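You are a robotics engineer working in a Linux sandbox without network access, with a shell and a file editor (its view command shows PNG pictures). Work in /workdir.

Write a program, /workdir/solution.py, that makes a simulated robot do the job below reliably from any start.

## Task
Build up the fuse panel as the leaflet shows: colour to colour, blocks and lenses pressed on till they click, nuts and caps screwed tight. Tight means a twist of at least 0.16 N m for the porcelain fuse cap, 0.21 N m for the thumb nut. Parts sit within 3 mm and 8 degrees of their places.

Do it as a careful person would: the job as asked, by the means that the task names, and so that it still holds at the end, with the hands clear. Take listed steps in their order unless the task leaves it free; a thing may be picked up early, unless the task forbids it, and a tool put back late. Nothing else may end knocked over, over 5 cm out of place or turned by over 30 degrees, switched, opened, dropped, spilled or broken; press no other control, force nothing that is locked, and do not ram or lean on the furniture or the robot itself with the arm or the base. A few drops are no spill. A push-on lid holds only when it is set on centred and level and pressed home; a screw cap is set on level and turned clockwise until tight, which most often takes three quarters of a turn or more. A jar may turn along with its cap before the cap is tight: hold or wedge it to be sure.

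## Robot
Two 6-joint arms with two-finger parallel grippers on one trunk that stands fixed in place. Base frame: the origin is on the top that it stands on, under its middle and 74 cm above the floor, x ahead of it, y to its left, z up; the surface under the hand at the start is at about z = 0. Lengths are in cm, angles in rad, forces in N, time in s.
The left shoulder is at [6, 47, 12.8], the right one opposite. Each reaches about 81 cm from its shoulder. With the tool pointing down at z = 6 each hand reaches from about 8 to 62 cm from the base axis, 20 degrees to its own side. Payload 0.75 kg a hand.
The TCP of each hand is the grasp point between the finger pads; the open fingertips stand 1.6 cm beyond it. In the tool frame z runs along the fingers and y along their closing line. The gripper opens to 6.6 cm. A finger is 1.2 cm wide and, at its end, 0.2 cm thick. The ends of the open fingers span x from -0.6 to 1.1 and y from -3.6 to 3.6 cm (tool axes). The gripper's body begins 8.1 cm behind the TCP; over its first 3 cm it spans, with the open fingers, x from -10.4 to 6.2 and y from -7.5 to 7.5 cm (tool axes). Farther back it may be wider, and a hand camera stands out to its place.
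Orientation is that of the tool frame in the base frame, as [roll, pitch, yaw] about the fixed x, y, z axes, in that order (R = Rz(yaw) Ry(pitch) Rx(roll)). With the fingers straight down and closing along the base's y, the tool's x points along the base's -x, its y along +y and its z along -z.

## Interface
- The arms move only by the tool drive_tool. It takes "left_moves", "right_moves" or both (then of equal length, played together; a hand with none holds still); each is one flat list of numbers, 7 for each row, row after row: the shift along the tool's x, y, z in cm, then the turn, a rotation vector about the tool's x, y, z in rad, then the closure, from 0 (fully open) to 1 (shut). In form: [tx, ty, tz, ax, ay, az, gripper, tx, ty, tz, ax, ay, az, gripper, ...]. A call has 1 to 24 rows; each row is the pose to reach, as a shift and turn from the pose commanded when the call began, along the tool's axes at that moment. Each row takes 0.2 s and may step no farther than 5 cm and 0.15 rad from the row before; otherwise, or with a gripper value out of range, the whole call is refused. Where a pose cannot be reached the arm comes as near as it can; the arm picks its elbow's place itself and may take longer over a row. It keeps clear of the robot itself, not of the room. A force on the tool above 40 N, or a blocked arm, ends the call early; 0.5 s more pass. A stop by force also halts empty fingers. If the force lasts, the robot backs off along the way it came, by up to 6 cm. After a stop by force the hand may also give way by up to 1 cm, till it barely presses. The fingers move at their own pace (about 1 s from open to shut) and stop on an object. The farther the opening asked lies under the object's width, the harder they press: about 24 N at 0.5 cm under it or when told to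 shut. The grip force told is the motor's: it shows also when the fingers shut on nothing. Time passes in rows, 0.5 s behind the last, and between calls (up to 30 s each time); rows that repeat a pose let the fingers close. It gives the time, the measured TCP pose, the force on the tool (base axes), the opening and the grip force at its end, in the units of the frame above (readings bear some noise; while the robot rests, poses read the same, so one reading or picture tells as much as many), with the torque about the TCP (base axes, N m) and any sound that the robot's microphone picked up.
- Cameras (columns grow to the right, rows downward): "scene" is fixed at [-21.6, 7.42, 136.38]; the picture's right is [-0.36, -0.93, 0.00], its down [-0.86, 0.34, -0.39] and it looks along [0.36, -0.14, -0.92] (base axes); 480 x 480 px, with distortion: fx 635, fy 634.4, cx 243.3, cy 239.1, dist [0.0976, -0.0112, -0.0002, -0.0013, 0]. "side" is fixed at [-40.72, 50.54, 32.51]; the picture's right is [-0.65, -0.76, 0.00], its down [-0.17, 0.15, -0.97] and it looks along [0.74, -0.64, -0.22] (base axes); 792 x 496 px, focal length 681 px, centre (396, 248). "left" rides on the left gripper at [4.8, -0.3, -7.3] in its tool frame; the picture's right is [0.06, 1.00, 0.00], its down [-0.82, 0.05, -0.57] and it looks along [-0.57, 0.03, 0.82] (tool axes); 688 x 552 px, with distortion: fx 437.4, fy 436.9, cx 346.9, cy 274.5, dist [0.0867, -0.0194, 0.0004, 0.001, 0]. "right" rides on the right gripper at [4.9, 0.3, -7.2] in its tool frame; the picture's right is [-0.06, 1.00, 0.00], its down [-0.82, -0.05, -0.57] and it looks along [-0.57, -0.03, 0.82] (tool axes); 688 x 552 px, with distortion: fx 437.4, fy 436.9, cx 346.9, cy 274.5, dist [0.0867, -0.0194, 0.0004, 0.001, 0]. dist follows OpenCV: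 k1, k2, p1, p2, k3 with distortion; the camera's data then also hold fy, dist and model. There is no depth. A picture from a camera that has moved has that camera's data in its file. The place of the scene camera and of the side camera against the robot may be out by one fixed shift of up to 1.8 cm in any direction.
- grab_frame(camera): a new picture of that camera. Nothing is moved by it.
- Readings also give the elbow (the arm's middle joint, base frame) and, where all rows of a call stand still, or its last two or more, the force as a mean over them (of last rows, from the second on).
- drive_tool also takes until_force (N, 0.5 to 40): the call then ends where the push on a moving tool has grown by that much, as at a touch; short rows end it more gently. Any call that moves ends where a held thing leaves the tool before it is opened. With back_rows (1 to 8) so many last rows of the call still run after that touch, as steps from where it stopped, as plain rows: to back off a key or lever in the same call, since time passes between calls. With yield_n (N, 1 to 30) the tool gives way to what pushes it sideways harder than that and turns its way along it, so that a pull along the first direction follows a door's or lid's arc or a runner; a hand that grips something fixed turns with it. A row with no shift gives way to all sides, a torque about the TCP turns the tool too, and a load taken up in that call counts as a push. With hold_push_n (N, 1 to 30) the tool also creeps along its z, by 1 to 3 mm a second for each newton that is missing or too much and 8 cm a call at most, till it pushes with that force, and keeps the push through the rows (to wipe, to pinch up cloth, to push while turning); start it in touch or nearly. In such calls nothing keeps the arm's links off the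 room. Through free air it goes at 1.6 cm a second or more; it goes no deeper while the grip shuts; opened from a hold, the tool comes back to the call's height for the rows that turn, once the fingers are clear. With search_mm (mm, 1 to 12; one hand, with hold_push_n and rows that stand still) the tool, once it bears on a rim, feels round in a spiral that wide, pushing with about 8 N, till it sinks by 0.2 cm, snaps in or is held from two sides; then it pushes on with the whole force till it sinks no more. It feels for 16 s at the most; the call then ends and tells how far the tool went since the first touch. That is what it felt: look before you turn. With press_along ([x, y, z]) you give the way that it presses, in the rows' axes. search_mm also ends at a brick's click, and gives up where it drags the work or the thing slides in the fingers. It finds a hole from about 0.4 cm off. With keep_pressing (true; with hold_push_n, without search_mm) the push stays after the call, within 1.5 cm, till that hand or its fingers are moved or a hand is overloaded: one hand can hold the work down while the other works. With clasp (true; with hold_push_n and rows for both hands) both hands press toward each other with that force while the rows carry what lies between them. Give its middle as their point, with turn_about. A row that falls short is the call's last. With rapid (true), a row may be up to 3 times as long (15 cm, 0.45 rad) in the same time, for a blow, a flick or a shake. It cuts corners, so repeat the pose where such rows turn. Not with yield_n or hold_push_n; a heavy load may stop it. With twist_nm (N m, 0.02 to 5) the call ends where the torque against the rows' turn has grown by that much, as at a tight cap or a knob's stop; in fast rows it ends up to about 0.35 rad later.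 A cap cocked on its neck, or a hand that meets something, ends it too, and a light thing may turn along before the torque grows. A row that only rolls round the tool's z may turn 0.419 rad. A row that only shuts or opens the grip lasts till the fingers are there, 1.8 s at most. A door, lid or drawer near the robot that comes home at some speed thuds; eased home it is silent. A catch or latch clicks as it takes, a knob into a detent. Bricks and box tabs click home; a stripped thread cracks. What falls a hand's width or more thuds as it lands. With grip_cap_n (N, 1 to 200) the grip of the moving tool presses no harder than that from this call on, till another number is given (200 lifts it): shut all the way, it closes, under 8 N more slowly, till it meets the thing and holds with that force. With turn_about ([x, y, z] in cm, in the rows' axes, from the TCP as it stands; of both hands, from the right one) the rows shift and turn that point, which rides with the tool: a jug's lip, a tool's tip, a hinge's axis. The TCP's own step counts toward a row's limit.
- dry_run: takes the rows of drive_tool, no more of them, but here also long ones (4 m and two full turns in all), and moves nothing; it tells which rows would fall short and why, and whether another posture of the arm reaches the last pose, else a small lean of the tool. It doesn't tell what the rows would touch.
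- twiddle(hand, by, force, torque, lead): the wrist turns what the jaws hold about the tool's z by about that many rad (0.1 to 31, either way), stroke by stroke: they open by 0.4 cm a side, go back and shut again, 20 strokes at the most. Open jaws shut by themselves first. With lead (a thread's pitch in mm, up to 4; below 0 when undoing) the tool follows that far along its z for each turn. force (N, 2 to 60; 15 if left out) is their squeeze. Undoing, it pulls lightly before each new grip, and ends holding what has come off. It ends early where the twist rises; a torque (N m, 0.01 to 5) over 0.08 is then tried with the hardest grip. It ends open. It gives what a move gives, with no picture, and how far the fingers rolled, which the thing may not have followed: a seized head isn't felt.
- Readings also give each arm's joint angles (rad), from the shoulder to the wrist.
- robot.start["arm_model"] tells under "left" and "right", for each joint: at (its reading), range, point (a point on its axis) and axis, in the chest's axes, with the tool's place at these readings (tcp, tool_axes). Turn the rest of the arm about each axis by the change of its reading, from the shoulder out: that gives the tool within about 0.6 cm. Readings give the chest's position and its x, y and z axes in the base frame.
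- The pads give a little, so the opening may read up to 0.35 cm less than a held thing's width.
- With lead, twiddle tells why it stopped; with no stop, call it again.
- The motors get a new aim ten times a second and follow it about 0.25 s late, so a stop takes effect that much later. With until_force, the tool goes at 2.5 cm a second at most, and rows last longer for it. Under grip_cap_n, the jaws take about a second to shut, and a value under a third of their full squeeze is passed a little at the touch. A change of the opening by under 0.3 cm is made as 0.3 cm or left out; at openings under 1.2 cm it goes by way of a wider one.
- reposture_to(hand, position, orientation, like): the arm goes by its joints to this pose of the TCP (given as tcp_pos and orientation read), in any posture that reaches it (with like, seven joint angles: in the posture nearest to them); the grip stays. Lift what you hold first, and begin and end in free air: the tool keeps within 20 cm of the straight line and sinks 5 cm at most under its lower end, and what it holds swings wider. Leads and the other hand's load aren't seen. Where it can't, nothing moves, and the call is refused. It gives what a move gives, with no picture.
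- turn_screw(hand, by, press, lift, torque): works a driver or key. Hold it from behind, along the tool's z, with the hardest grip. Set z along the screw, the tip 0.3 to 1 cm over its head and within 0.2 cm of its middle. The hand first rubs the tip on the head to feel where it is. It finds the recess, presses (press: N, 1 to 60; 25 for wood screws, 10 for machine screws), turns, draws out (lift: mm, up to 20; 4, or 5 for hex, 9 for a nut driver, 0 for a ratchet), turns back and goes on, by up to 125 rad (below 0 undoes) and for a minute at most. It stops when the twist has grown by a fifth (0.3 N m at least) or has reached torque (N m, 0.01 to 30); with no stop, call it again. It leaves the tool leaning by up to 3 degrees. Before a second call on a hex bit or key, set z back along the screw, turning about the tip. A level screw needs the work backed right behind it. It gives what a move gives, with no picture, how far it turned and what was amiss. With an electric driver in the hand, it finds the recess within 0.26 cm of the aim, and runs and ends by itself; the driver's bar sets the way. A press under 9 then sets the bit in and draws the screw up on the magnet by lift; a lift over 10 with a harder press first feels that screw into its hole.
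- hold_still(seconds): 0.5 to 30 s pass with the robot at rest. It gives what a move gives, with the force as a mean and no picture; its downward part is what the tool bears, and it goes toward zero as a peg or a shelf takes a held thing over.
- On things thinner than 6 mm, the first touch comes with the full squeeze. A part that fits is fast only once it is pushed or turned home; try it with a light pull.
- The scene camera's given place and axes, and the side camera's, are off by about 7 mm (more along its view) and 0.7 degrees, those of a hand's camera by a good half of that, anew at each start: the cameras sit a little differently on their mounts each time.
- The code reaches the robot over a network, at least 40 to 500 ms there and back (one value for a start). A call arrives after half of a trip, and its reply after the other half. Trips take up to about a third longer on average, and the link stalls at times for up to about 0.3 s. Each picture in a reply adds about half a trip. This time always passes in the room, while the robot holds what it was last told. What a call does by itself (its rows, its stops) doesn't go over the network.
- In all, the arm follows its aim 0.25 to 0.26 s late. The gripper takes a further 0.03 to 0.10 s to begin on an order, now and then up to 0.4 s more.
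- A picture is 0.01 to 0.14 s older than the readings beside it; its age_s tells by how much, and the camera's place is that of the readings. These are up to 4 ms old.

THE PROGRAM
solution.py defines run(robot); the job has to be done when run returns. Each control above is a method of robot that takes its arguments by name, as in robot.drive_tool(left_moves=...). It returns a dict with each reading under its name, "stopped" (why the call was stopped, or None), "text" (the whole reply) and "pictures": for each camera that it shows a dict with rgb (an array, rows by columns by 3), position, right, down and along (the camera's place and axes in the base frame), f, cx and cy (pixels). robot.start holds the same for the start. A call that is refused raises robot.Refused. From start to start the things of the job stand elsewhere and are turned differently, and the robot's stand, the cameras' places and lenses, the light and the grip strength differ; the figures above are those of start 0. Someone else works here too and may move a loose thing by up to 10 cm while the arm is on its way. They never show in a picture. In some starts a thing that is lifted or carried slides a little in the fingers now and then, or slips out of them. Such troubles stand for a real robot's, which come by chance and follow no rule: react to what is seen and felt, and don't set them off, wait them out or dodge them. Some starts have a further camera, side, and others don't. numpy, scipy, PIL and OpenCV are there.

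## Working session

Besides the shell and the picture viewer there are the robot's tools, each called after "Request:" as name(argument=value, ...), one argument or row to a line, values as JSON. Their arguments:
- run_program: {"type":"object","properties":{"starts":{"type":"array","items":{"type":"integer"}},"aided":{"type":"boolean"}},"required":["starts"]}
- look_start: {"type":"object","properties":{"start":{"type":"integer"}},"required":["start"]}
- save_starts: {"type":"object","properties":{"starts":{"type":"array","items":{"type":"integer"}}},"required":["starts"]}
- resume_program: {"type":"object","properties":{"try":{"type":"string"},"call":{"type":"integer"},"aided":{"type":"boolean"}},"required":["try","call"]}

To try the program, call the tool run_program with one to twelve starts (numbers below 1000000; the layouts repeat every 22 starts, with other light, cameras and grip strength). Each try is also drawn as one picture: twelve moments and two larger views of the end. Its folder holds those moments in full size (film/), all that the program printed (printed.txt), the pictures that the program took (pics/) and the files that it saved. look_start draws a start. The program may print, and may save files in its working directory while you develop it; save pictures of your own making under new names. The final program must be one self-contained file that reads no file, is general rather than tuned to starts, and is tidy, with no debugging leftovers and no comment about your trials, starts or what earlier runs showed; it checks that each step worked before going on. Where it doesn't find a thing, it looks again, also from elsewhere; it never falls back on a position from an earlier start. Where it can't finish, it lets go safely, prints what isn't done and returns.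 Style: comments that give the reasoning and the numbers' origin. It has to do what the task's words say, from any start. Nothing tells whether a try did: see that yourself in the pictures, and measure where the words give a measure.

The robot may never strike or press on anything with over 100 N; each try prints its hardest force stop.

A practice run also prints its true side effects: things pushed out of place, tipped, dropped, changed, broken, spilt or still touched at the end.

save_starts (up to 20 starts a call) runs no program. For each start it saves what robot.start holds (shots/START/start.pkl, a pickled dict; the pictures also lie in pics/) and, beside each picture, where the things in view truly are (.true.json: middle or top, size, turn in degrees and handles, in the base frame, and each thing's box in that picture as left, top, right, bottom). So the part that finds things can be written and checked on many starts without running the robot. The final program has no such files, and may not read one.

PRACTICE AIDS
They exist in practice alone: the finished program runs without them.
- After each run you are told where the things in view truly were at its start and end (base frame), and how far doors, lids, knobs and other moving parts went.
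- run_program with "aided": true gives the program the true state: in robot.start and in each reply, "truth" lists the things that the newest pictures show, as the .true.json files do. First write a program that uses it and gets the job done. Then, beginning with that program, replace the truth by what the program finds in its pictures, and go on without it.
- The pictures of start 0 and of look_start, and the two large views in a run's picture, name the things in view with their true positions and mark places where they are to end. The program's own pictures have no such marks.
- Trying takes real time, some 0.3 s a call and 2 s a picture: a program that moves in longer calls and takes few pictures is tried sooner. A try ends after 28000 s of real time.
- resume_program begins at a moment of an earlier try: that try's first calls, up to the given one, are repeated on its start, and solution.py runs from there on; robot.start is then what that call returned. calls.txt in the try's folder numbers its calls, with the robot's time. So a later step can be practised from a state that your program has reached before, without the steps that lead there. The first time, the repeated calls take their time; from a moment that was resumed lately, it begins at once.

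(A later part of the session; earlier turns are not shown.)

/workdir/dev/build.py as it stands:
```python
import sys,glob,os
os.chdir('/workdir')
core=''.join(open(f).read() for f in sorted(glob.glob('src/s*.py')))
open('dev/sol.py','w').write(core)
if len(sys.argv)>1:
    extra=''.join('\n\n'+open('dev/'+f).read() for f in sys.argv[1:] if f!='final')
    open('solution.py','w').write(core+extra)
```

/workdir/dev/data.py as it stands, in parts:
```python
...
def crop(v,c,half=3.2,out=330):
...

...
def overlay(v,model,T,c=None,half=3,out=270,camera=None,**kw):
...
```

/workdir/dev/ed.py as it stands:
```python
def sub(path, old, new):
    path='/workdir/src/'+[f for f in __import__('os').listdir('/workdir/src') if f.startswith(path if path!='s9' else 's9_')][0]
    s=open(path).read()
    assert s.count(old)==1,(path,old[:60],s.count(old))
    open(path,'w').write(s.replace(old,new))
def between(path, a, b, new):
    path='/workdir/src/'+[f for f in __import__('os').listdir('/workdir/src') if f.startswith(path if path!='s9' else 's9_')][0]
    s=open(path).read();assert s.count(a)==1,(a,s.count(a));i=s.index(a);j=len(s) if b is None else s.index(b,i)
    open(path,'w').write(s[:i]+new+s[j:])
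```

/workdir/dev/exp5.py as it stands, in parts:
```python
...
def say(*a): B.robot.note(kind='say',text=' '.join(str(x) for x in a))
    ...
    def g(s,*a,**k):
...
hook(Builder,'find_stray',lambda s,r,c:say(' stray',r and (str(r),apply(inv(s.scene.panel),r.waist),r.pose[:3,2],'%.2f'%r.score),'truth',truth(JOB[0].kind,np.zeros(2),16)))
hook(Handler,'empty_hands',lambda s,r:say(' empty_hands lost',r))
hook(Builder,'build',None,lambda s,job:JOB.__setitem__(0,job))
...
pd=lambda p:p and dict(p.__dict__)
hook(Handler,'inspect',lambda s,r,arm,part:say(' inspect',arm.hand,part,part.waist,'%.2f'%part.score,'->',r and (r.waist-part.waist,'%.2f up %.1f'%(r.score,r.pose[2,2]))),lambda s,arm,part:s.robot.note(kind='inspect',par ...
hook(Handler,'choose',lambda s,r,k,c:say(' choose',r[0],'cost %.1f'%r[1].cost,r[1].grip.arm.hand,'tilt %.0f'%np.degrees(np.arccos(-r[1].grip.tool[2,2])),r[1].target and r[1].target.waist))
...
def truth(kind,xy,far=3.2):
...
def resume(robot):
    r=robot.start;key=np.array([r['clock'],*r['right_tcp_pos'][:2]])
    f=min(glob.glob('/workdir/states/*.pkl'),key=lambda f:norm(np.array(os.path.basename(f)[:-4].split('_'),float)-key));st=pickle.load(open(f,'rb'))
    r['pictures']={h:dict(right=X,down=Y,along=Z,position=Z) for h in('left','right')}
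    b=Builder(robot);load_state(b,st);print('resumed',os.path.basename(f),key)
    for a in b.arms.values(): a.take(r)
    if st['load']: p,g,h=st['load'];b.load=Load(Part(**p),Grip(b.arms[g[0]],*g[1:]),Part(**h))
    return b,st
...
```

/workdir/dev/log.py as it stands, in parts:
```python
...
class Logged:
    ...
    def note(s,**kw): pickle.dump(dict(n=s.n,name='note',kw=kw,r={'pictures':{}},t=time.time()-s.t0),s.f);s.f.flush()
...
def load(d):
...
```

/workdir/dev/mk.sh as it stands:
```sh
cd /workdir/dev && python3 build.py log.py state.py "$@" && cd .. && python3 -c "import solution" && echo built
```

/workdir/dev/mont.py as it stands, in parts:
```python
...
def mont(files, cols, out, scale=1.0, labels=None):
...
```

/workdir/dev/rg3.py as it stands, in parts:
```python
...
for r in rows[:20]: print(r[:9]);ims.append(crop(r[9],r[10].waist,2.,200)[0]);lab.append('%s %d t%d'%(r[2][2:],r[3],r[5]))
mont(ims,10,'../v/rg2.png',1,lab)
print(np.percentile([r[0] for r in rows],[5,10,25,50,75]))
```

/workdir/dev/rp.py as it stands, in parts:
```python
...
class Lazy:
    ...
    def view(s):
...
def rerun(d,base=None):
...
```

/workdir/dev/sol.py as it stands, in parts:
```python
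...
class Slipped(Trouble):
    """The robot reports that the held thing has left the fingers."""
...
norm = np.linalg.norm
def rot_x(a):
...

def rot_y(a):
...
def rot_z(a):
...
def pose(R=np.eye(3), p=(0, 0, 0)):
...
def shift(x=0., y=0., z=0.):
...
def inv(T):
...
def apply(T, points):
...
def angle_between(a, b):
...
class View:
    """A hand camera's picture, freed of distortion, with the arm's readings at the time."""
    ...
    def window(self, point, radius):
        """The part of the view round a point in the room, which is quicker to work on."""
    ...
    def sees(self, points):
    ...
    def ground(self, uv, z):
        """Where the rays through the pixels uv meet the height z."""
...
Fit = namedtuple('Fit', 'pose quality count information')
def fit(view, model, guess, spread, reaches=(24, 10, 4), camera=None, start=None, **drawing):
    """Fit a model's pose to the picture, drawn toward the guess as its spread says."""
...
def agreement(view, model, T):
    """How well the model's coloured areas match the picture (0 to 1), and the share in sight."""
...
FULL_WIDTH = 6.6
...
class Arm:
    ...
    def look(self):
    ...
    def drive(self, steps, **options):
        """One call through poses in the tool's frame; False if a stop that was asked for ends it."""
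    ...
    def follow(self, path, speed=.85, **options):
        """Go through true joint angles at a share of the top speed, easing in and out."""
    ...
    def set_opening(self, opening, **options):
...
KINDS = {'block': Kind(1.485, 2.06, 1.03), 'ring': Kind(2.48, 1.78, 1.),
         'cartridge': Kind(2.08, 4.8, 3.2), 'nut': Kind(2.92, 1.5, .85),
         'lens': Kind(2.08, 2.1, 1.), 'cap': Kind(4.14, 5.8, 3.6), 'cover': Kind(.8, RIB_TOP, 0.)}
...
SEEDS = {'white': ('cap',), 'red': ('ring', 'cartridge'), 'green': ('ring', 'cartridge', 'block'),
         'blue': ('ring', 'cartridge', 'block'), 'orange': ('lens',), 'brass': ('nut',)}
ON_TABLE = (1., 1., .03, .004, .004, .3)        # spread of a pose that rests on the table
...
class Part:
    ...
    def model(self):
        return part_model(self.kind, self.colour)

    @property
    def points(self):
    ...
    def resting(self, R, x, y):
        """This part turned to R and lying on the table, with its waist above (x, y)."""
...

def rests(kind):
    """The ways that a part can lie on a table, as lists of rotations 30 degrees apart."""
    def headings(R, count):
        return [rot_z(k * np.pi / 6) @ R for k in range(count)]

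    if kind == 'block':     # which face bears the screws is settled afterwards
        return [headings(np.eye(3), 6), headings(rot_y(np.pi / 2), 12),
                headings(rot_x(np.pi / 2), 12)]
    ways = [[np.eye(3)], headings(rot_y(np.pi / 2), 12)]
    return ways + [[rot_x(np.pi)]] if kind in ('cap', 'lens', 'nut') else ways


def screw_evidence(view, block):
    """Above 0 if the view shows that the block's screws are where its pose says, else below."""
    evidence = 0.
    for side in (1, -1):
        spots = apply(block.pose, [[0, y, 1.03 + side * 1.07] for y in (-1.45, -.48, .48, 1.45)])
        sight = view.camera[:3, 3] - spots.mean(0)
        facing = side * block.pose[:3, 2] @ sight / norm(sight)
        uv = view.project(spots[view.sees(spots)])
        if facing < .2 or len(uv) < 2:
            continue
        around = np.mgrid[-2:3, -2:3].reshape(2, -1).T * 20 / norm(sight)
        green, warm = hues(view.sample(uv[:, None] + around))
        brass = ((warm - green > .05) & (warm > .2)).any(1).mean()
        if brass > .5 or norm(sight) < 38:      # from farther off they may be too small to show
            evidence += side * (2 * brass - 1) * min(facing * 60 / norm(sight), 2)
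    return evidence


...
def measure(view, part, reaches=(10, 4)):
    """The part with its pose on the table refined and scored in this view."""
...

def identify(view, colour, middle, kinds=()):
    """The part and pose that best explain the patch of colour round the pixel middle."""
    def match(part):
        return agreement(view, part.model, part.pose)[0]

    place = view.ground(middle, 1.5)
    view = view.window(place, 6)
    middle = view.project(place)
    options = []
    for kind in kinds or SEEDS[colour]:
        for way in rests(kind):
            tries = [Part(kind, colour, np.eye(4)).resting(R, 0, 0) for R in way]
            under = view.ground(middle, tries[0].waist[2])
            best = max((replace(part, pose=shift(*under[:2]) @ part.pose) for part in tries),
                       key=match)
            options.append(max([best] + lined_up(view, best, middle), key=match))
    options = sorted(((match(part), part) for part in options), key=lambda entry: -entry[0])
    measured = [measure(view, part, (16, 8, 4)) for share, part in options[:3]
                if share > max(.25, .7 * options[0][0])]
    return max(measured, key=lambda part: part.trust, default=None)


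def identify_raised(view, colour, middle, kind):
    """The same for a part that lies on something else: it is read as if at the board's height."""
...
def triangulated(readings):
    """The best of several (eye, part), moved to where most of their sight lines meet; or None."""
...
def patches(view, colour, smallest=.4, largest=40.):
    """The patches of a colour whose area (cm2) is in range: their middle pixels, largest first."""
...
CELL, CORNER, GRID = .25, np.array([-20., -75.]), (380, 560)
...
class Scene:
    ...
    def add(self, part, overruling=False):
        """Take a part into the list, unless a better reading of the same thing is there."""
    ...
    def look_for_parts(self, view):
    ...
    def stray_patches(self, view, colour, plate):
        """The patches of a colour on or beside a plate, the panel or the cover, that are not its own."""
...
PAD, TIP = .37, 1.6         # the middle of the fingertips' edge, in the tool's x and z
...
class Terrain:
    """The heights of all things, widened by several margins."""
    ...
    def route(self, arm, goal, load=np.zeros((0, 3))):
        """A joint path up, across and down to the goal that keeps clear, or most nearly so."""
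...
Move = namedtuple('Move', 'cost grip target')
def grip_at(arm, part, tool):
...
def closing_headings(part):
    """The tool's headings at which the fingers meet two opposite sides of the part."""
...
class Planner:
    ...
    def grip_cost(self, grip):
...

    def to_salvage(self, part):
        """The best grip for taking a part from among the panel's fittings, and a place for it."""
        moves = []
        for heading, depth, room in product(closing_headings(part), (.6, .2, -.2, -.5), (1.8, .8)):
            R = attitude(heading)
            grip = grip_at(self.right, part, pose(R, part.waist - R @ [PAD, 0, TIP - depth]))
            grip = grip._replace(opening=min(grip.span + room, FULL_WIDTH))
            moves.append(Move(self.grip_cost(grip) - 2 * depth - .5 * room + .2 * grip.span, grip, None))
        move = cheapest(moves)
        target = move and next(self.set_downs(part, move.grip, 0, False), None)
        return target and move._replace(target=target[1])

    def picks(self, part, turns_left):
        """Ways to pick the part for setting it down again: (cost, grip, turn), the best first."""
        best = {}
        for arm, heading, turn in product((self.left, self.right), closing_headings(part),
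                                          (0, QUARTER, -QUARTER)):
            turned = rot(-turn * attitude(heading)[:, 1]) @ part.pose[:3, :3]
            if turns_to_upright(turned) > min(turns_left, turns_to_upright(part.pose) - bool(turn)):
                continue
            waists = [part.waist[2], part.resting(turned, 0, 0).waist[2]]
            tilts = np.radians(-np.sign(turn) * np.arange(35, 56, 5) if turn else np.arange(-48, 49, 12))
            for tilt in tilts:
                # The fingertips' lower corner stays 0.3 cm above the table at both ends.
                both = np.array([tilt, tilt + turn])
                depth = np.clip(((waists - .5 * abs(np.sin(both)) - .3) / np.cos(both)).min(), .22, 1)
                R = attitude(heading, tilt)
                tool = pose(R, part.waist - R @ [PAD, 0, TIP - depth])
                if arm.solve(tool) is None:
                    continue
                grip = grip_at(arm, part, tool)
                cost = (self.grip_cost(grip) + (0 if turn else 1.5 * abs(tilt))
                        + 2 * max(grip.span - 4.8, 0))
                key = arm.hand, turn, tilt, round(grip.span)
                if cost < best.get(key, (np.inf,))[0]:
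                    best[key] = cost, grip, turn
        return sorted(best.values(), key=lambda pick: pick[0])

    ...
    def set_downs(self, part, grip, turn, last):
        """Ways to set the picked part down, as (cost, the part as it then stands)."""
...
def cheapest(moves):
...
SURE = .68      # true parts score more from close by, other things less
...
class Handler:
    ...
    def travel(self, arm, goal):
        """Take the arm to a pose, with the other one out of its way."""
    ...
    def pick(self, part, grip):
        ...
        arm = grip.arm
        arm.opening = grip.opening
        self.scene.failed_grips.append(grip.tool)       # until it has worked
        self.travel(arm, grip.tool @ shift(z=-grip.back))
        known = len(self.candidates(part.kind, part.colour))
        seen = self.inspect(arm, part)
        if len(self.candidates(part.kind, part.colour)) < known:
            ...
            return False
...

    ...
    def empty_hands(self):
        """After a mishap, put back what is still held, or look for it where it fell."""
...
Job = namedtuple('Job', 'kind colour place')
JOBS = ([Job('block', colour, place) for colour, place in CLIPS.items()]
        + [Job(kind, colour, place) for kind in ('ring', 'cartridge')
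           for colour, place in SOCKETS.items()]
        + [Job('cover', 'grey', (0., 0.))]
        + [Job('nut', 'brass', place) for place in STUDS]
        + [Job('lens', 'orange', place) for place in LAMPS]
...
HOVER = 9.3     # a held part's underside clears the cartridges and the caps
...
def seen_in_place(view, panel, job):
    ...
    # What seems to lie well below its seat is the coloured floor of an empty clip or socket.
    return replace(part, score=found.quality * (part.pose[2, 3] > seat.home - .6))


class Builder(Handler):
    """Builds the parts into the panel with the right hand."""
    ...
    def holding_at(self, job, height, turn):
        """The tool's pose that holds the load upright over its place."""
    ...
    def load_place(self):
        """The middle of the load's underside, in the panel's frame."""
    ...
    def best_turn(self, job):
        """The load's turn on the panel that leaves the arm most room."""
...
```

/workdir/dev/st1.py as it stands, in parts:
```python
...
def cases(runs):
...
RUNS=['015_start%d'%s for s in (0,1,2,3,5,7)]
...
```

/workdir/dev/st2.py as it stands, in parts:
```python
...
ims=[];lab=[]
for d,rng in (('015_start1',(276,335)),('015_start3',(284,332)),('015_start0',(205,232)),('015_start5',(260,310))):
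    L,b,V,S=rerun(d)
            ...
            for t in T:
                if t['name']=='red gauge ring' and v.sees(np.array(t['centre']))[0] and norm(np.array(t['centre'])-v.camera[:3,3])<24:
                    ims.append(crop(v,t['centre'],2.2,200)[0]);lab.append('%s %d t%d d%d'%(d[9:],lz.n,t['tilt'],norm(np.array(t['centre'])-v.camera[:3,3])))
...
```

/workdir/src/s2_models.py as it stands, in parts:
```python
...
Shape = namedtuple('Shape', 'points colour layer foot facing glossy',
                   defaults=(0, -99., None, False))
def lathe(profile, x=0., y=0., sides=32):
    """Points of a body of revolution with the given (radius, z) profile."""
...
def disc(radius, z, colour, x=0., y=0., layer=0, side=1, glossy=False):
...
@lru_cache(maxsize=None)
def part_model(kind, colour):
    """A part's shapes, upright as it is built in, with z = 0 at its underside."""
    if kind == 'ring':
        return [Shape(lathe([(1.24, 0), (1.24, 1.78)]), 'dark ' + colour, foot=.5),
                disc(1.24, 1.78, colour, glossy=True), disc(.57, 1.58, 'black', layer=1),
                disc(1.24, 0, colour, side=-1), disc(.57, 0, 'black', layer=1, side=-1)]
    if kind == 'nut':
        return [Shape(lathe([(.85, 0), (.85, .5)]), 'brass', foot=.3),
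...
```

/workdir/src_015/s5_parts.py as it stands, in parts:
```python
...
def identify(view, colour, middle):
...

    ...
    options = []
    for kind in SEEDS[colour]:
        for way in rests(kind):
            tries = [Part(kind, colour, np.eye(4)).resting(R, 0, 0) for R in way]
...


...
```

```bash
cd /workdir/dev; cat > state.py <<'EOF'
def dump_state(b,label):
    d={k:v for k,v in b.__dict__.items() if k not in('robot','arms','scene','arm','load')}
    part=lambda p:dict(p.__dict__)
    st=dict(arms={h:{k:(tuple(v) if k=='fingers' and v is not None else v) for k,v in a.__dict__.items() if k not in('robot','reply')} for h,a in b.arms.items()},
        panel=b.scene.panel,built=[part(p) for p in b.scene.built],loose=[part(p) for p in b.scene.loose],votes=__import__('zlib').compress(b.scene.votes.tobytes(),1),
        own={k:v for k,v in d.items() if isinstance(v,(int,float,str,np.ndarray))})
    b.robot.note(kind='state',label=label,state=st);return st
def mkpart(p): return Part(**{('top' if k=='screws' else k):v for k,v in p.items()})
def load_state(b,st):
    for h,a in b.arms.items():
        a.__dict__.update(st['arms'][h]);a.fingers=a.fingers and Fit(*a.fingers)
    b.scene.panel=st['panel'];b.scene.built=[mkpart(p) for p in st['built']];b.scene.loose=[mkpart(p) for p in st['loose']]
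    b.scene.votes=np.frombuffer(__import__('zlib').decompress(st['votes']),np.int16).reshape(4,*GRID).copy();b.__dict__.update(st['own'])
EOF
sed -i 's/Load(Part(\*\*p),Grip(b.arms\[g\[0\]\],\*g\[1:\]),Part(\*\*h))/Load(mkpart(p),Grip(b.arms[g[0]],*g[1:]),mkpart(h))/' exp5.py
cat > st3.py <<'EOF'
from st1 import *
for d,n,job,b,V,first,tr in cases(RUNS):
    if not first: continue
    job=Job(*job,(0,0));rd=[];txt=''
    for lz in V[-4:]:
        v=lz.view();ms=b.scene.stray_patches(v,job.colour,b.scene.panel)
        ps=[identify_raised(v,job.colour,uv,job.kind) for uv in ms[:2]]
        txt+='%s|'%(','.join('%.2f'%p.score if p else '-' for p in ps))
        rd+=[(v.camera[:3,3],p) for p in ps if p and p.score>.45]
    p=triangulated(rd)
    T=[t for t in tr if job.kind in t['name'] and (job.colour in t['name'] or job.kind in('nut','lens')) and (abs(apply(inv(b.scene.panel),t['centre'])[:2])<[16,10]).all()]
    mv=p and Planner(b.scene,b.arms,None).to_salvage(p)
    print(d[4:],n,job.kind,txt,'truth',[(np.array(t['centre']),t['tilt']) for t in T],'->',p and (apply(p.pose,[0,0,KINDS[p.kind].height/2]),round(np.degrees(angle_between(p.pose[:3,2],Z)))),mv and ('%.1f op %.1f/%.1f tipz %.1f'%(mv.cost,mv.grip.opening,mv.grip.span,apply(mv.grip.tool,TIP*Z)[2])))
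EOF
python3 st3.py 2>&1 | sed 's/array//g'
```

```text
start0 163 block ||0.85|0.85| truth [(([29.5, -3.5,  2.9]), 90)] -> (([30.14, -3.45,  2.78]), 90) -1.2 op 6.4/4.6 tipz 2.2
start0 274 ring -,-|-|-|-| truth [] -> None None
start0 387 cartridge -,-|-,0.50|-|-| truth [(([37.9, -8.1,  1.4]), 89)] -> None None
start1 187 block ||0.85|| truth [] -> None None
start1 276 ring -|0.72|-,-|-,-| truth [(([ 20.5, -16.6,   2.4]), 180)] -> None None
start1 411 cartridge 0.42,-|-,0.35|-,0.50|-,0.48| truth [(([  9.2, -22.2,   5.5]), 0)] -> (([  9.16, -21.93,   5.63]), 0) -1.7 op 3.9/2.1 tipz 5.8
start1 790 nut |||| truth [] -> None None
start1 960 lens -||0.81|0.88| truth [(([ 12.2, -13.8,   2.6]), 0)] -> (([ 12.3 , -13.67,   2.65]), 0) -1.7 op 3.9/2.1 tipz 2.0
start2 191 block |||| truth [] -> None None
start2 270 ring -,-|-,0.17|0.67,-|0.51,-| truth [(([ 25.2, -16.4,   4.5]), 40)] -> (([ 25.05, -16.18,   4.29]), 90) -0.9 op 3.6/1.8 tipz 4.1
start2 402 cartridge 0.62,-|0.64,-|0.65,-|-,0.48| truth [(([ 20.8, -26.1,   2.6]), 90)] -> (([ 20.58, -25.79,   2.73]), 90) 0.7 op 3.9/2.1 tipz 3.2
start2 523 nut |||| truth [(([ 24.9, -16.8,   4.9]), 142)] -> None None
start2 679 lens 0.63|-|0.64|| truth [(([ 17.3, -21.2,   5.5]), 0)] -> (([ 17.11, -21.08,   5.25]), 0) -1.7 op 3.9/2.1 tipz 4.6
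start3 360 ring -,-|-,-|-,-|-,-| truth [] -> None None
start3 454 cartridge -,-|-,-|-,-|-,0.27| truth [] -> None None
start3 595 nut 0.32||0.53|-| truth [(([ 8.3, -0.2,  1.5]), 142)] -> None None
start3 693 lens 0.62|0.72|0.59|| truth [(([ 10.7, -17.2,   5.5]), 0)] -> (([ 10.86, -17.25,   5.68]), 0) -1.7 op 3.9/2.1 tipz 5.0
start5 281 ring 0.86,-|0.84,-|0.84,-|0.28,-| truth [(([ 26.4, -17.7,   2.4]), 0)] -> (([ 25.81, -17.55,   2.31]), 0) -1.1 op 4.3/2.5 tipz 1.8
start5 392 cartridge 0.61,-|0.79,-|0.63,-|-| truth [(([ 25.4, -22.5,   2.6]), 90)] -> (([ 24.78, -22.28,   2.8 ]), 90) None
start5 518 nut 0.69||0.54|0.63| truth [(([22.6, -6.2,  5.2]), 0)] -> (([21.8 , -6.13,  5.18]), 0) -1.5 op 4.7/2.9 tipz 4.7
start5 728 lens 0.81||0.67|0.77| truth [(([ 18. , -30.5,   1.1]), 0), (([ 23.7, -10.7,   5.5]), 0)] -> (([ 23.18, -10.53,   5.11]), 0) 0.6 op 2.9/2.1 tipz 4.9
start7 184 block ||0.75|0.90| truth [(([20.9, -1.2,  2.3]), 90)] -> (([20.63, -1.17,  2.16]), 90) None
start7 297 ring 0.84,-|0.60,-|-,0.00|0.69,-| truth [(([ 28.2, -15.9,   4. ]), 3)] -> (([ 27.92, -15.92,   3.94]), 0) -1.6 op 4.3/2.5 tipz 3.5
start7 403 cartridge 0.56,0.45|0.58,-|-,-|0.58,0.57| truth [(([ 28.5, -18.2,   5.5]), 0)] -> (([ 28.35, -18.19,   5.39]), 0) -1.7 op 3.9/2.1 tipz 5.6
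start7 717 lens ||0.69|| truth [(([19.4, -7.9,  5.5]), 0)] -> None None
```

```bash
cd /workdir/dev; cat > /tmp/e2.py <<'EOF'
from ed import *
between('s7',"    def to_salvage(self","    def picks(self",'''    def to_salvage(self, part):
        """The best grip for taking a part from among the panel's fittings, and a place for it."""
        moves = []
        for R in map(attitude, closing_headings(part)):
            alongs = (0, -1, 1) if np.ptp(part.points @ R[:, 0]) > 4 else (0,)
            for along, depth, room in product(alongs, (.6, .2, -.2, -.5), (1.8, .8)):
                tool = pose(R, part.waist - R @ [PAD + along, 0, TIP - depth])
                grip = grip_at(self.right, part, tool)
                grip = grip._replace(opening=min(grip.span + room, FULL_WIDTH))
                insecure = abs(along) - 2 * depth - .5 * room + .2 * grip.span
                moves.append(Move(self.grip_cost(grip) + insecure, grip, None))
        move = cheapest(moves)
        target = move and next(self.set_downs(part, move.grip, 0, False), None)
        return target and move._replace(target=target[1])

''')
sub('s9',"seat.home - .6))","seat.home - .5))")
EOF
PYTHONPATH=. python3 /tmp/e2.py && python3 build.py && python3 st3.py 2>&1 | sed 's/array//g' | grep -E "block|cartridge"
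```

```text
start0 163 block ||0.85|0.85| truth [(([29.5, -3.5,  2.9]), 90)] -> (([30.14, -3.45,  2.78]), 90) -1.2 op 6.4/4.6 tipz 2.2
start0 387 cartridge -,-|-,0.50|-|-| truth [(([37.9, -8.1,  1.4]), 89)] -> None None
start1 187 block ||0.85|| truth [] -> None None
start1 411 cartridge 0.42,-|-,0.35|-,0.50|-,0.48| truth [(([  9.2, -22.2,   5.5]), 0)] -> (([  9.16, -21.93,   5.63]), 0) -1.7 op 3.9/2.1 tipz 5.8
start2 191 block |||| truth [] -> None None
start2 402 cartridge 0.62,-|0.64,-|0.65,-|-,0.48| truth [(([ 20.8, -26.1,   2.6]), 90)] -> (([ 20.58, -25.79,   2.73]), 90) 0.7 op 3.9/2.1 tipz 3.2
start3 454 cartridge -,-|-,-|-,-|-,0.27| truth [] -> None None
start5 392 cartridge 0.61,-|0.79,-|0.63,-|-| truth [(([ 25.4, -22.5,   2.6]), 90)] -> (([ 24.78, -22.28,   2.8 ]), 90) 3.0 op 3.9/2.1 tipz 3.3
start7 184 block ||0.75|0.90| truth [(([20.9, -1.2,  2.3]), 90)] -> (([20.63, -1.17,  2.16]), 90) None
start7 403 cartridge 0.56,0.45|0.58,-|-,-|0.58,0.57| truth [(([ 28.5, -18.2,   5.5]), 0)] -> (([ 28.35, -18.19,   5.39]), 0) -1.7 op 3.9/2.1 tipz 5.6
```

```bash
cd /workdir/dev; cat > /tmp/e3.py <<'EOF'
from ed import *
sub('s9',"""        self.travel(arm, grip.tool @ shift(z=-grip.back))
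        arm.set_opening(grip.opening)
""","""        arm.opening = grip.opening
        self.travel(arm, grip.tool @ shift(z=-grip.back))
""")
EOF
PYTHONPATH=. python3 /tmp/e3.py
sed -i "s/hook(Handler,'empty_hands',lambda s,r:say(' empty_hands lost',r))/hook(Handler,'empty_hands',lambda s,r:say(' empty_hands'))/" exp5.py
sed -i "s/'%.2f up %.1f'%(r.score,r.pose\[2,2\])/'%.2f up %.1f top %.1f'%(r.score,r.pose[2,2],r.top)/" exp5.py
cat > exp7.py <<'EOF'
JOBS[:]=[JOBS[i] for i in (0,2,3,6,8,9,12)]
DROPPED=set()
_insert=Builder.insert
def insert(s,job):
    if job not in DROPPED:
        DROPPED.add(job);g=np.random.default_rng(int(abs(s.scene.panel[0,3])*1000)+len(DROPPED))
        goal=s.holding_at(job,HOVER,s.best_turn(job));f=g.uniform(0,.15 if job.kind=='cover' else 1)
        path=Terrain(s.scene).route(s.arm,goal,s.load.held.points[::4]);s.arm.follow(path[:max(int(f*len(path)),1)],speed=.65)
        z=s.load_place()
        s.arm.set_opening(6);s.arm.drive([np.eye(4)]*8);s.arm.set_opening(0)
        s.arm.look();s.arm.drive([np.eye(4)])
        say('DROPPED',job.kind,z,'truth',truth(job.kind,z[:2],15))
        raise Slipped('staged')
    return _insert(s,job)
Builder.insert=insert
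_build=Builder.build
def build(s,job):
    try: _build(s,job)
    except Trouble as e:
        print('FAILED',job,e);say('FAILED',job,e)
        with suppress(Trouble): s.empty_hands()
        s.load=None;del s.scene.built[JOBS.index(job):];JOBS.remove(job)
Builder.build=build
TRIES=4
EOF
sh mk.sh exp5.py exp7.py; cat > rg4.py <<'EOF'
from m4 import *
R=pickle.load(open('/tmp/rings.pkl','rb'));out=[]
for d,n,w,m,tilt in R:
    v=View.__new__(View);v.__dict__.update(w);p=mkpart(m);q=measure(v,p,(24,10,4))
    out.append(q.score-p.score)
    if tilt!=0 or q.top!=1 or not q.upright: print(d,n,tilt,'%.2f %.2f'%(p.score,q.score),q.pose[2,2],q.top, tilt==180 and (lambda r:(r.score,r.top,r.pose[2,2]))(measure(v,q,(24,10,4))))
print(np.percentile(out,[0,5,50,100]))
EOF
python3 rg4.py
```

```text
built
015_start1 314 180 0.73 0.74 -0.9999995332072001 1.0 (np.float64(0.7918636572510503), 1.0, np.float64(-0.9999986089114113))
015_start1 316 180 0.80 0.81 -0.9999993351944984 1.0 (np.float64(0.8259509371439062), 1.0, np.float64(-0.9999987605824348))
015_start3 288 90 0.67 0.67 -0.0005337964582858038 0.0 False
015_start3 293 90 0.66 0.66 -0.0030539982020923373 0.0 False
015_start3 321 90 0.62 0.50 -4.226500432552623e-05 0.0 False
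015_start3 330 90 0.81 0.81 -0.00023246327160720168 0.0 False
[-0.12 -0.01  0.    0.13]
```

```bash
cd /workdir/dev; cat > rg5.py <<'EOF'
from m4 import *
from mont import mont
ims=[];lab=[]
for d,rng in (('015_start3',(266,335)),('015_start0',(241,260))):
    L,b,V,S=rerun(d)
    for lz in V:
        if rng[0]<=lz.n<=rng[1]:
            v=lz.view();T=[x for x in L if x['n']<=lz.n and x['r'].get('truth')][-1]['r']['truth']
            for t in T:
                c=np.array(t['centre'])
                if t['name']=='red gauge ring' and t['tilt']==90 and v.sees(c)[0] and norm(c-v.camera[:3,3])<36:
                    ms=[m for m in patches(v,'red') if norm(v.ground(m,1.2)-c)<2.5]
                    p=ms and identify(v,'red',ms[0])
                    if not p: ims.append(crop(v,c,2.5,200)[0]);lab.append('%d none'%lz.n);continue
                    w=v.window(p.waist,3.5);f=fit(w,p.model,p.pose,ON_TABLE,(4,),spacing=4)
                    ims.append(overlay(v,p.model,p.pose,c,2.5,200));lab.append('%s %.2f m%.2f q%.2f'%(p.kind[0],p.score,agreement(w,p.model,p.pose)[0],f.quality))
mont(ims,9,'../v/rg2.png',1,lab);print(len(ims))
EOF
python3 rg5.py
```

```text
20
```

View /workdir/v/rg2.png

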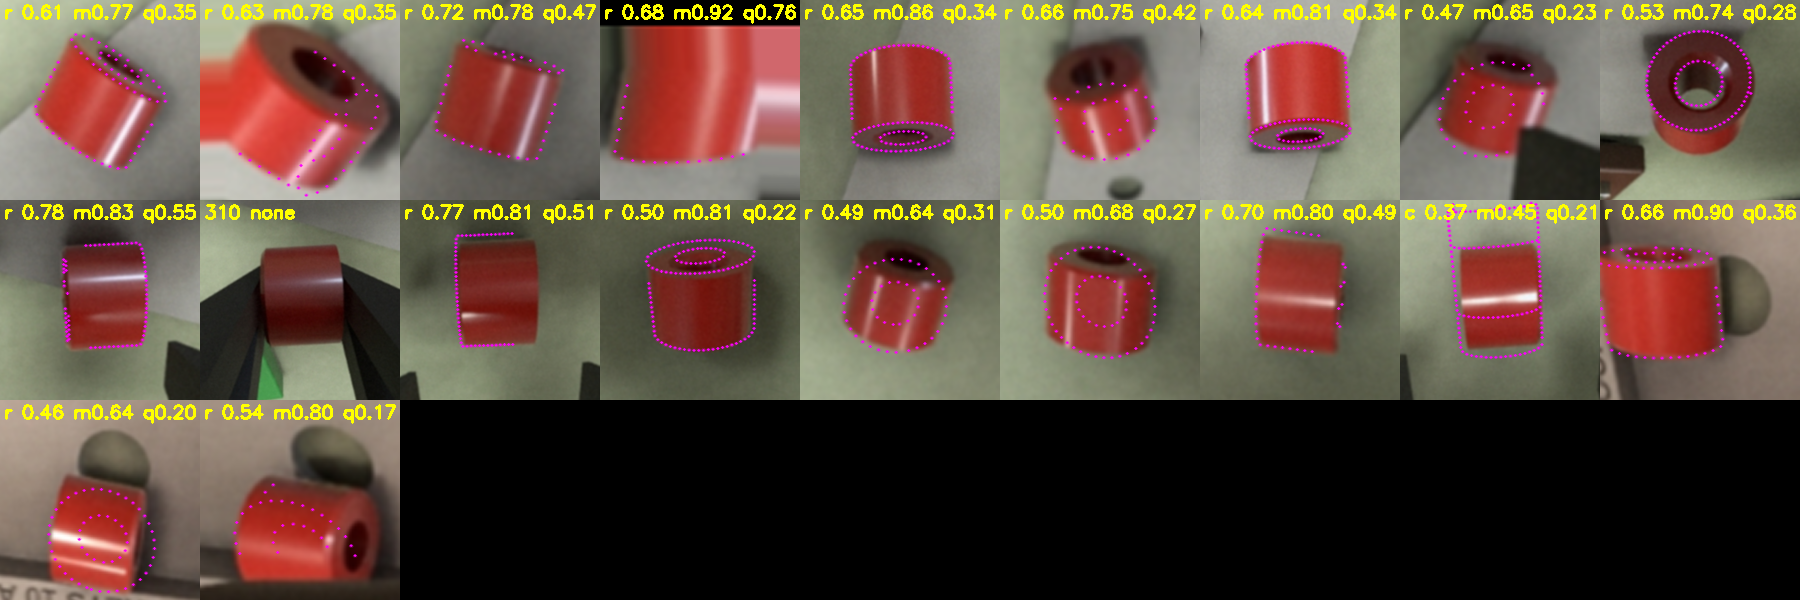

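```bash
cd /workdir/dev; cat > /tmp/e4.py <<'EOF'
from ed import *
sub('s2','''def part_model(kind, colour):
    """A part's shapes, upright as it is built in, with z = 0 at its underside."""
    if kind == 'ring':
        return [Shape(lathe([(1.24, 0), (1.24, 1.78)]), 'dark ' + colour, foot=.5),
                disc(1.24, 1.78, colour, glossy=True), disc(.57, 1.58, 'black', layer=1),
                disc(1.24, 0, colour, side=-1), disc(.57, 0, 'black', layer=1, side=-1)]
''','''def part_model(kind, colour, lying=False):
    """A part's shapes, upright as it is built in, with z = 0 at its underside."""
    if kind == 'ring':      # the light falls on its wall if it is lying, else on its end
        wall, end = (colour, 'dark ' + colour) if lying else ('dark ' + colour, colour)
        return [Shape(lathe([(1.24, 0), (1.24, 1.78)]), wall, foot=-99. if lying else .5),
                disc(1.24, 1.78, end, glossy=not lying), disc(.57, 1.58, 'black', layer=1),
                disc(1.24, 0, end, side=-1), disc(.57, 0, 'black', layer=1, side=-1)]
''')
sub('s5',"        return part_model(self.kind, self.colour)\n","        return part_model(self.kind, self.colour, abs(self.pose[2, 2]) < .5)\n")
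EOF
PYTHONPATH=. python3 /tmp/e4.py; python3 build.py; python3 rg5.py
```

```text
20
```

View /workdir/v/rg2.png

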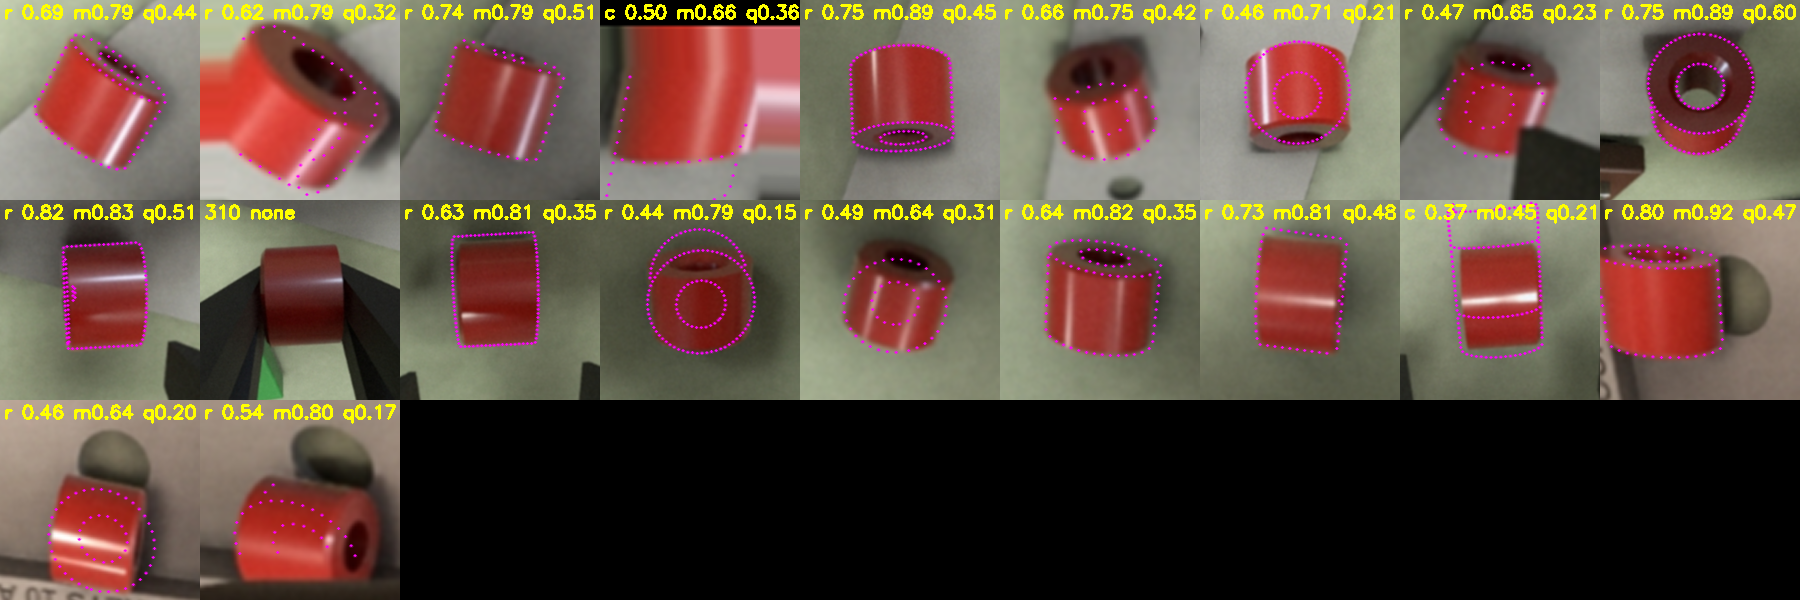

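```bash
cd /workdir/dev; cat > /tmp/e5.py <<'EOF'
from ed import *
sub('s5','''    return max(measured, key=lambda part: part.trust, default=None)
''','''    best = max(measured, key=lambda part: part.trust, default=None)
    if best is not None and best.kind == 'ring' and best.score < .72:
        # A ring's area is much the same however it lies; only its edges tell.
        under = view.ground(middle, KINDS['ring'].width / 2)
        measured += [measure(view, best.resting(R, *under[:2]), (16, 8, 4))
                     for R in rests('ring')[1][:6]]
    return max(measured, key=lambda part: part.trust, default=None)
''')
EOF
PYTHONPATH=. python3 /tmp/e5.py; python3 build.py; python3 rg5.py
cat > sv1.py <<'EOF'
from m4 import *
import sys,time
for d in sys.argv[1:]:
    L,b,V,S=rerun(d);n0=[e['n'] for e in L if e['name']=='note' and e['kw'].get('kind')=='state'][0]
    old=b.scene.loose;P=b.scene.panel;sc=Scene();sc.panel=P;sc.loose=[p for p in old if p.kind=='cover']
    views=[lz.view() for lz in V if lz.n<=n0];t=time.time()
    for v in views*2: sc.look_for_parts(v)
    def only(A,B): return ['%s %.2f up%.0f'%(p,p.score,p.pose[2,2]) for p in A if not any(str(p)==str(q) and norm(p.waist-q.waist)<.7 and p.pose[:3,2]@q.pose[:3,2]>.9 and (p.score>SURE)==(q.score>SURE) for q in B)]
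    print(d,'%.0fs'%(time.time()-t),len(old),len(sc.loose),'new',only(sc.loose,old),'gone',only(old,sc.loose),flush=True)
EOF
ls ../runs | grep -E "^01[24]" | tr '\n' ' '
```

```text
20
012_start0 012_start1 012_start10 012_start11 012_start2 012_start3 012_start4 012_start5 012_start6 012_start7 012_start8 012_start9 014_start12 014_start13 014_start14 014_start15 014_start16 014_start17 014_start18 014_start19 014_start20 014_start21 014_start4 014_start9 
```

View /workdir/v/rg2.png

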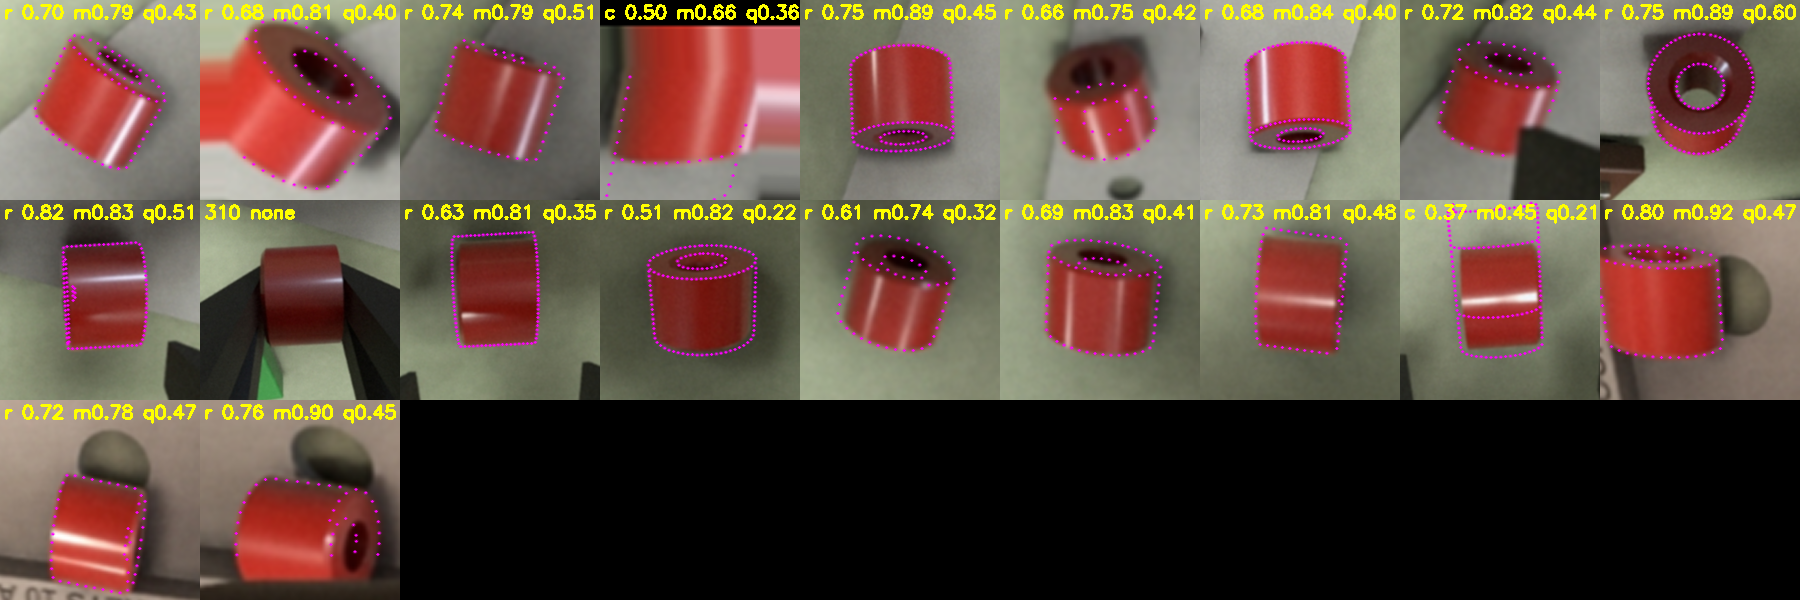

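```bash
cd /workdir/dev; cat > rg6.py <<'EOF'
from m4 import *
import sol
C=[]
for d,rng in (('015_start3',(266,335)),('015_start0',(241,260))):
    L,b,V,S=rerun(d)
    for lz in V:
        if rng[0]<=lz.n<=rng[1]:
            v=lz.view();T=[x for x in L if x['n']<=lz.n and x['r'].get('truth')][-1]['r']['truth']
            for t in T:
                c=np.array(t['centre'])
                if t['name']=='red gauge ring' and t['tilt']==90 and v.sees(c)[0] and norm(c-v.camera[:3,3])<36:
                    ms=[m for m in patches(v,'red') if norm(v.ground(m,1.2)-c)<2.5]
                    if ms: C.append((v,ms[0]))
G=identify.__globals__;orig=G['part_model']
for wall,end,hole,r in (('red','dark red','black',1.24),('red','red','black',1.24),('red','red',None,1.24),('dark red','dark red','black',1.24),('red','red','black',1.19),('dark red','dark red','black',1.19)):
    def pm(kind,colour,lying=False):
        if kind!='ring' or not lying: return orig(kind,colour)
        m=[Shape(lathe([(r,0),(r,1.78)]),wall),disc(r,1.78,end),disc(r,0,end,side=-1)]
        return m+([disc(.57,1.58,hole,layer=1),disc(.57,0,hole,layer=1,side=-1)] if hole else [])
    G['part_model']=pm
    ps=[identify(v,'red',m) for v,m in C]
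    print(wall,end,hole,r,' '.join('%s%.2f'%('L' if p.kind=='ring' and abs(p.pose[2,2])<.5 else '?',p.score) for p in ps if p))
EOF
python3 rg6.py
```

```text
red dark red black 1.24 L0.70 L0.68 L0.74 ?0.50 L0.75 ?0.66 L0.68 L0.72 L0.75 L0.82 L0.63 L0.51 L0.61 L0.69 L0.73 ?0.37 L0.80 L0.72 L0.76
red red black 1.24 L0.71 L0.65 L0.78 ?0.50 L0.74 ?0.66 L0.71 L0.69 L0.68 L0.82 L0.63 L0.55 L0.61 L0.69 L0.75 ?0.37 L0.77 L0.75 L0.77
red red None 1.24 L0.79 L0.77 L0.78 ?0.50 L0.84 L0.81 L0.80 L0.80 L0.63 L0.82 L0.63 L0.61 L0.69 L0.72 L0.74 L0.78 L0.87 L0.81 L0.76
dark red dark red black 1.24 L0.71 L0.65 L0.78 L0.68 L0.74 ?0.66 L0.70 L0.69 L0.77 L0.82 L0.71 L0.55 L0.62 L0.70 L0.75 ?0.37 L0.77 L0.76 L0.78
red red black 1.19 L0.76 L0.65 L0.82 ?0.50 L0.67 ?0.66 L0.69 L0.71 L0.51 L0.73 L0.82 L0.62 L0.74 L0.76 L0.87 L0.90 L0.82 L0.73 L0.75
dark red dark red black 1.19 L0.76 L0.66 L0.83 L0.68 L0.68 ?0.66 L0.63 L0.70 L0.48 L0.74 L0.87 L0.64 L0.75 L0.76 L0.90 L0.90 L0.82 L0.71 L0.75
```

```bash
cd /workdir/dev; cat > /tmp/e6.py <<'EOF'
from ed import *
between('s2',"    if kind == 'ring':      # the light","    if kind == 'nut':","""    if kind == 'ring' and lying:        # the light falls on its wall, and its hole hardly shows
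        return [Shape(lathe([(1.22, 0), (1.22, 1.78)]), colour),
                disc(1.22, 1.78, colour), disc(1.22, 0, colour, side=-1)]
    if kind == 'ring':
        return [Shape(lathe([(1.24, 0), (1.24, 1.78)]), 'dark ' + colour, foot=.5),
                disc(1.24, 1.78, colour, glossy=True), disc(.57, 1.58, 'black', layer=1),
                disc(1.24, 0, colour, side=-1), disc(.57, 0, 'black', layer=1, side=-1)]
""")
EOF
PYTHONPATH=. python3 /tmp/e6.py; python3 build.py; (python3 sv1.py 012_start{0,1,2,3,4,5,6,7,8,10,11} > /tmp/sv_a.txt 2>&1 &) ; timeout 570 python3 sv1.py 014_start{9,12,13,14,15,16,17,18,19,20,21} > /tmp/sv_b.txt 2>&1; cat /tmp/sv_a.txt /tmp/sv_b.txt
```

```text
012_start0 8s 18 18 new ['green ring 0.59 up0'] gone ['green block 0.58 up0']
012_start1 10s 19 20 new ['green ring 0.59 up0'] gone ['green block 0.59 up0']
012_start2 8s 17 17 new ['red ring 0.77 up-0'] gone ['red ring 0.85 up1']
012_start3 10s 18 18 new [] gone []
012_start4 11s 18 19 new ['blue ring 0.67 up0'] gone []
012_start5 10s 17 17 new ['blue ring 0.85 up0'] gone ['blue ring 0.87 up1']
012_start6 11s 17 17 new [] gone []
012_start7 9s 17 17 new [] gone []
012_start8 10s 18 18 new ['green ring 0.59 up-0'] gone ['green block 0.60 up0']
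012_start10 12s 18 18 new [] gone []
012_start11 11s 18 18 new ['red ring 0.56 up1'] gone ['white cap 0.55 up-1']
014_start9 11s 18 18 new [] gone []
014_start12 14s 19 19 new [] gone []
014_start13 12s 19 20 new ['green ring 0.92 up-0'] gone ['green ring 0.91 up1']
014_start14 7s 18 18 new [] gone []
014_start15 11s 19 19 new ['red ring 0.61 up1'] gone []
014_start16 9s 18 18 new [] gone []
014_start17 11s 18 17 new [] gone ['white cap 0.55 up-0']
014_start18 11s 17 18 new ['green ring 0.89 up-0', 'blue ring 0.58 up-0'] gone ['green ring 0.98 up1']
014_start19 13s 19 18 new [] gone ['white cap 0.56 up0']
014_start20 12s 17 19 new ['green ring 0.71 up-0'] gone []
014_start21 10s 19 19 new ['green ring 0.80 up1'] gone ['green ring 0.76 up1']
```

```bash
cd /workdir/dev; cat > /tmp/e7.py <<'EOF'
from ed import *
sub('s5','''    best = max(measured, key=lambda part: part.trust, default=None)
    if best is not None and best.kind == 'ring' and best.score < .72:
        # A ring's area is much the same however it lies; only its edges tell.
        under = view.ground(middle, KINDS['ring'].width / 2)
        measured += [measure(view, best.resting(R, *under[:2]), (16, 8, 4))
                     for R in rests('ring')[1][:6]]
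    return max(measured, key=lambda part: part.trust, default=None)
''','''    if 'ring' in sought and all(part.score < .72 for part in measured):
        # A ring on its side has so plain an outline that much else would pass for it.
        # Its area is much the same at any heading, so each one is fitted.
        ring, under = Part('ring', colour, np.eye(4)), view.ground(middle, KINDS['ring'].width / 2)
        measured += [measure(view, ring.resting(R, *under[:2]), (16, 8, 4))
                     for R in headings(rot_y(np.pi / 2), 6)]
    return max(measured, key=lambda part: part.trust, default=None)
''')
sub('s5','''def identify(view, colour, middle, kinds=()):
    """The part and pose that best explain the patch of colour round the pixel middle."""
''','''def identify(view, colour, middle, sought=()):
    """The part and pose that best explain the patch of colour round the pixel middle.

    sought holds the kind, if a part of this colour has gone missing.
    """
''')
sub('s5',"    for kind in kinds or SEEDS[colour]:\n","    for kind in SEEDS[colour]:\n")
between('s5',"def rests(kind):","def screw_evidence",'''def headings(R, count):
    return [rot_z(k * np.pi / 6) @ R for k in range(count)]


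def rests(kind):
    """The usual ways that a part lies on a table, as lists of rotations 30 degrees apart."""
    upright, lying, over = [np.eye(3)], headings(rot_y(np.pi / 2), 12), [rot_x(np.pi)]
    # Which end of a block or ring is its top is settled afterwards.
    return {'block': [headings(np.eye(3), 6), lying, headings(rot_x(np.pi / 2), 12)],
            'ring': [upright], 'cartridge': [upright, lying]}.get(kind, [upright, lying, over])


''')
EOF
PYTHONPATH=. python3 /tmp/e7.py; grep -n "headings\b" ../src/*.py | grep -v closing_
```

```text
../src/s5_parts.py:68:def headings(R, count):
../src/s5_parts.py:74:    upright, lying, over = [np.eye(3)], headings(rot_y(np.pi / 2), 12), [rot_x(np.pi)]
../src/s5_parts.py:76:    return {'block': [headings(np.eye(3), 6), lying, headings(rot_x(np.pi / 2), 12)],
../src/s5_parts.py:172:                     for R in headings(rot_y(np.pi / 2), 6)]
../src/s7_motion.py:196:    """The tool's headings at which the fingers meet two opposite sides of the part."""
../src/s7_motion.py:230:        headings = HEADINGS
../src/s7_motion.py:232:            headings = yaw_of(part.pose) + QUARTER * (part.kind == 'block') + np.array([0, np.pi])
../src/s7_motion.py:234:        for heading in headings:
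../src/s9_building.py:287:        headings = HEADINGS
../src/s9_building.py:289:            headings = yaw_of(panel) + QUARTER * (job.kind == 'block') + np.array([0, np.pi])
../src/s9_building.py:291:        for R in map(attitude, headings):
```

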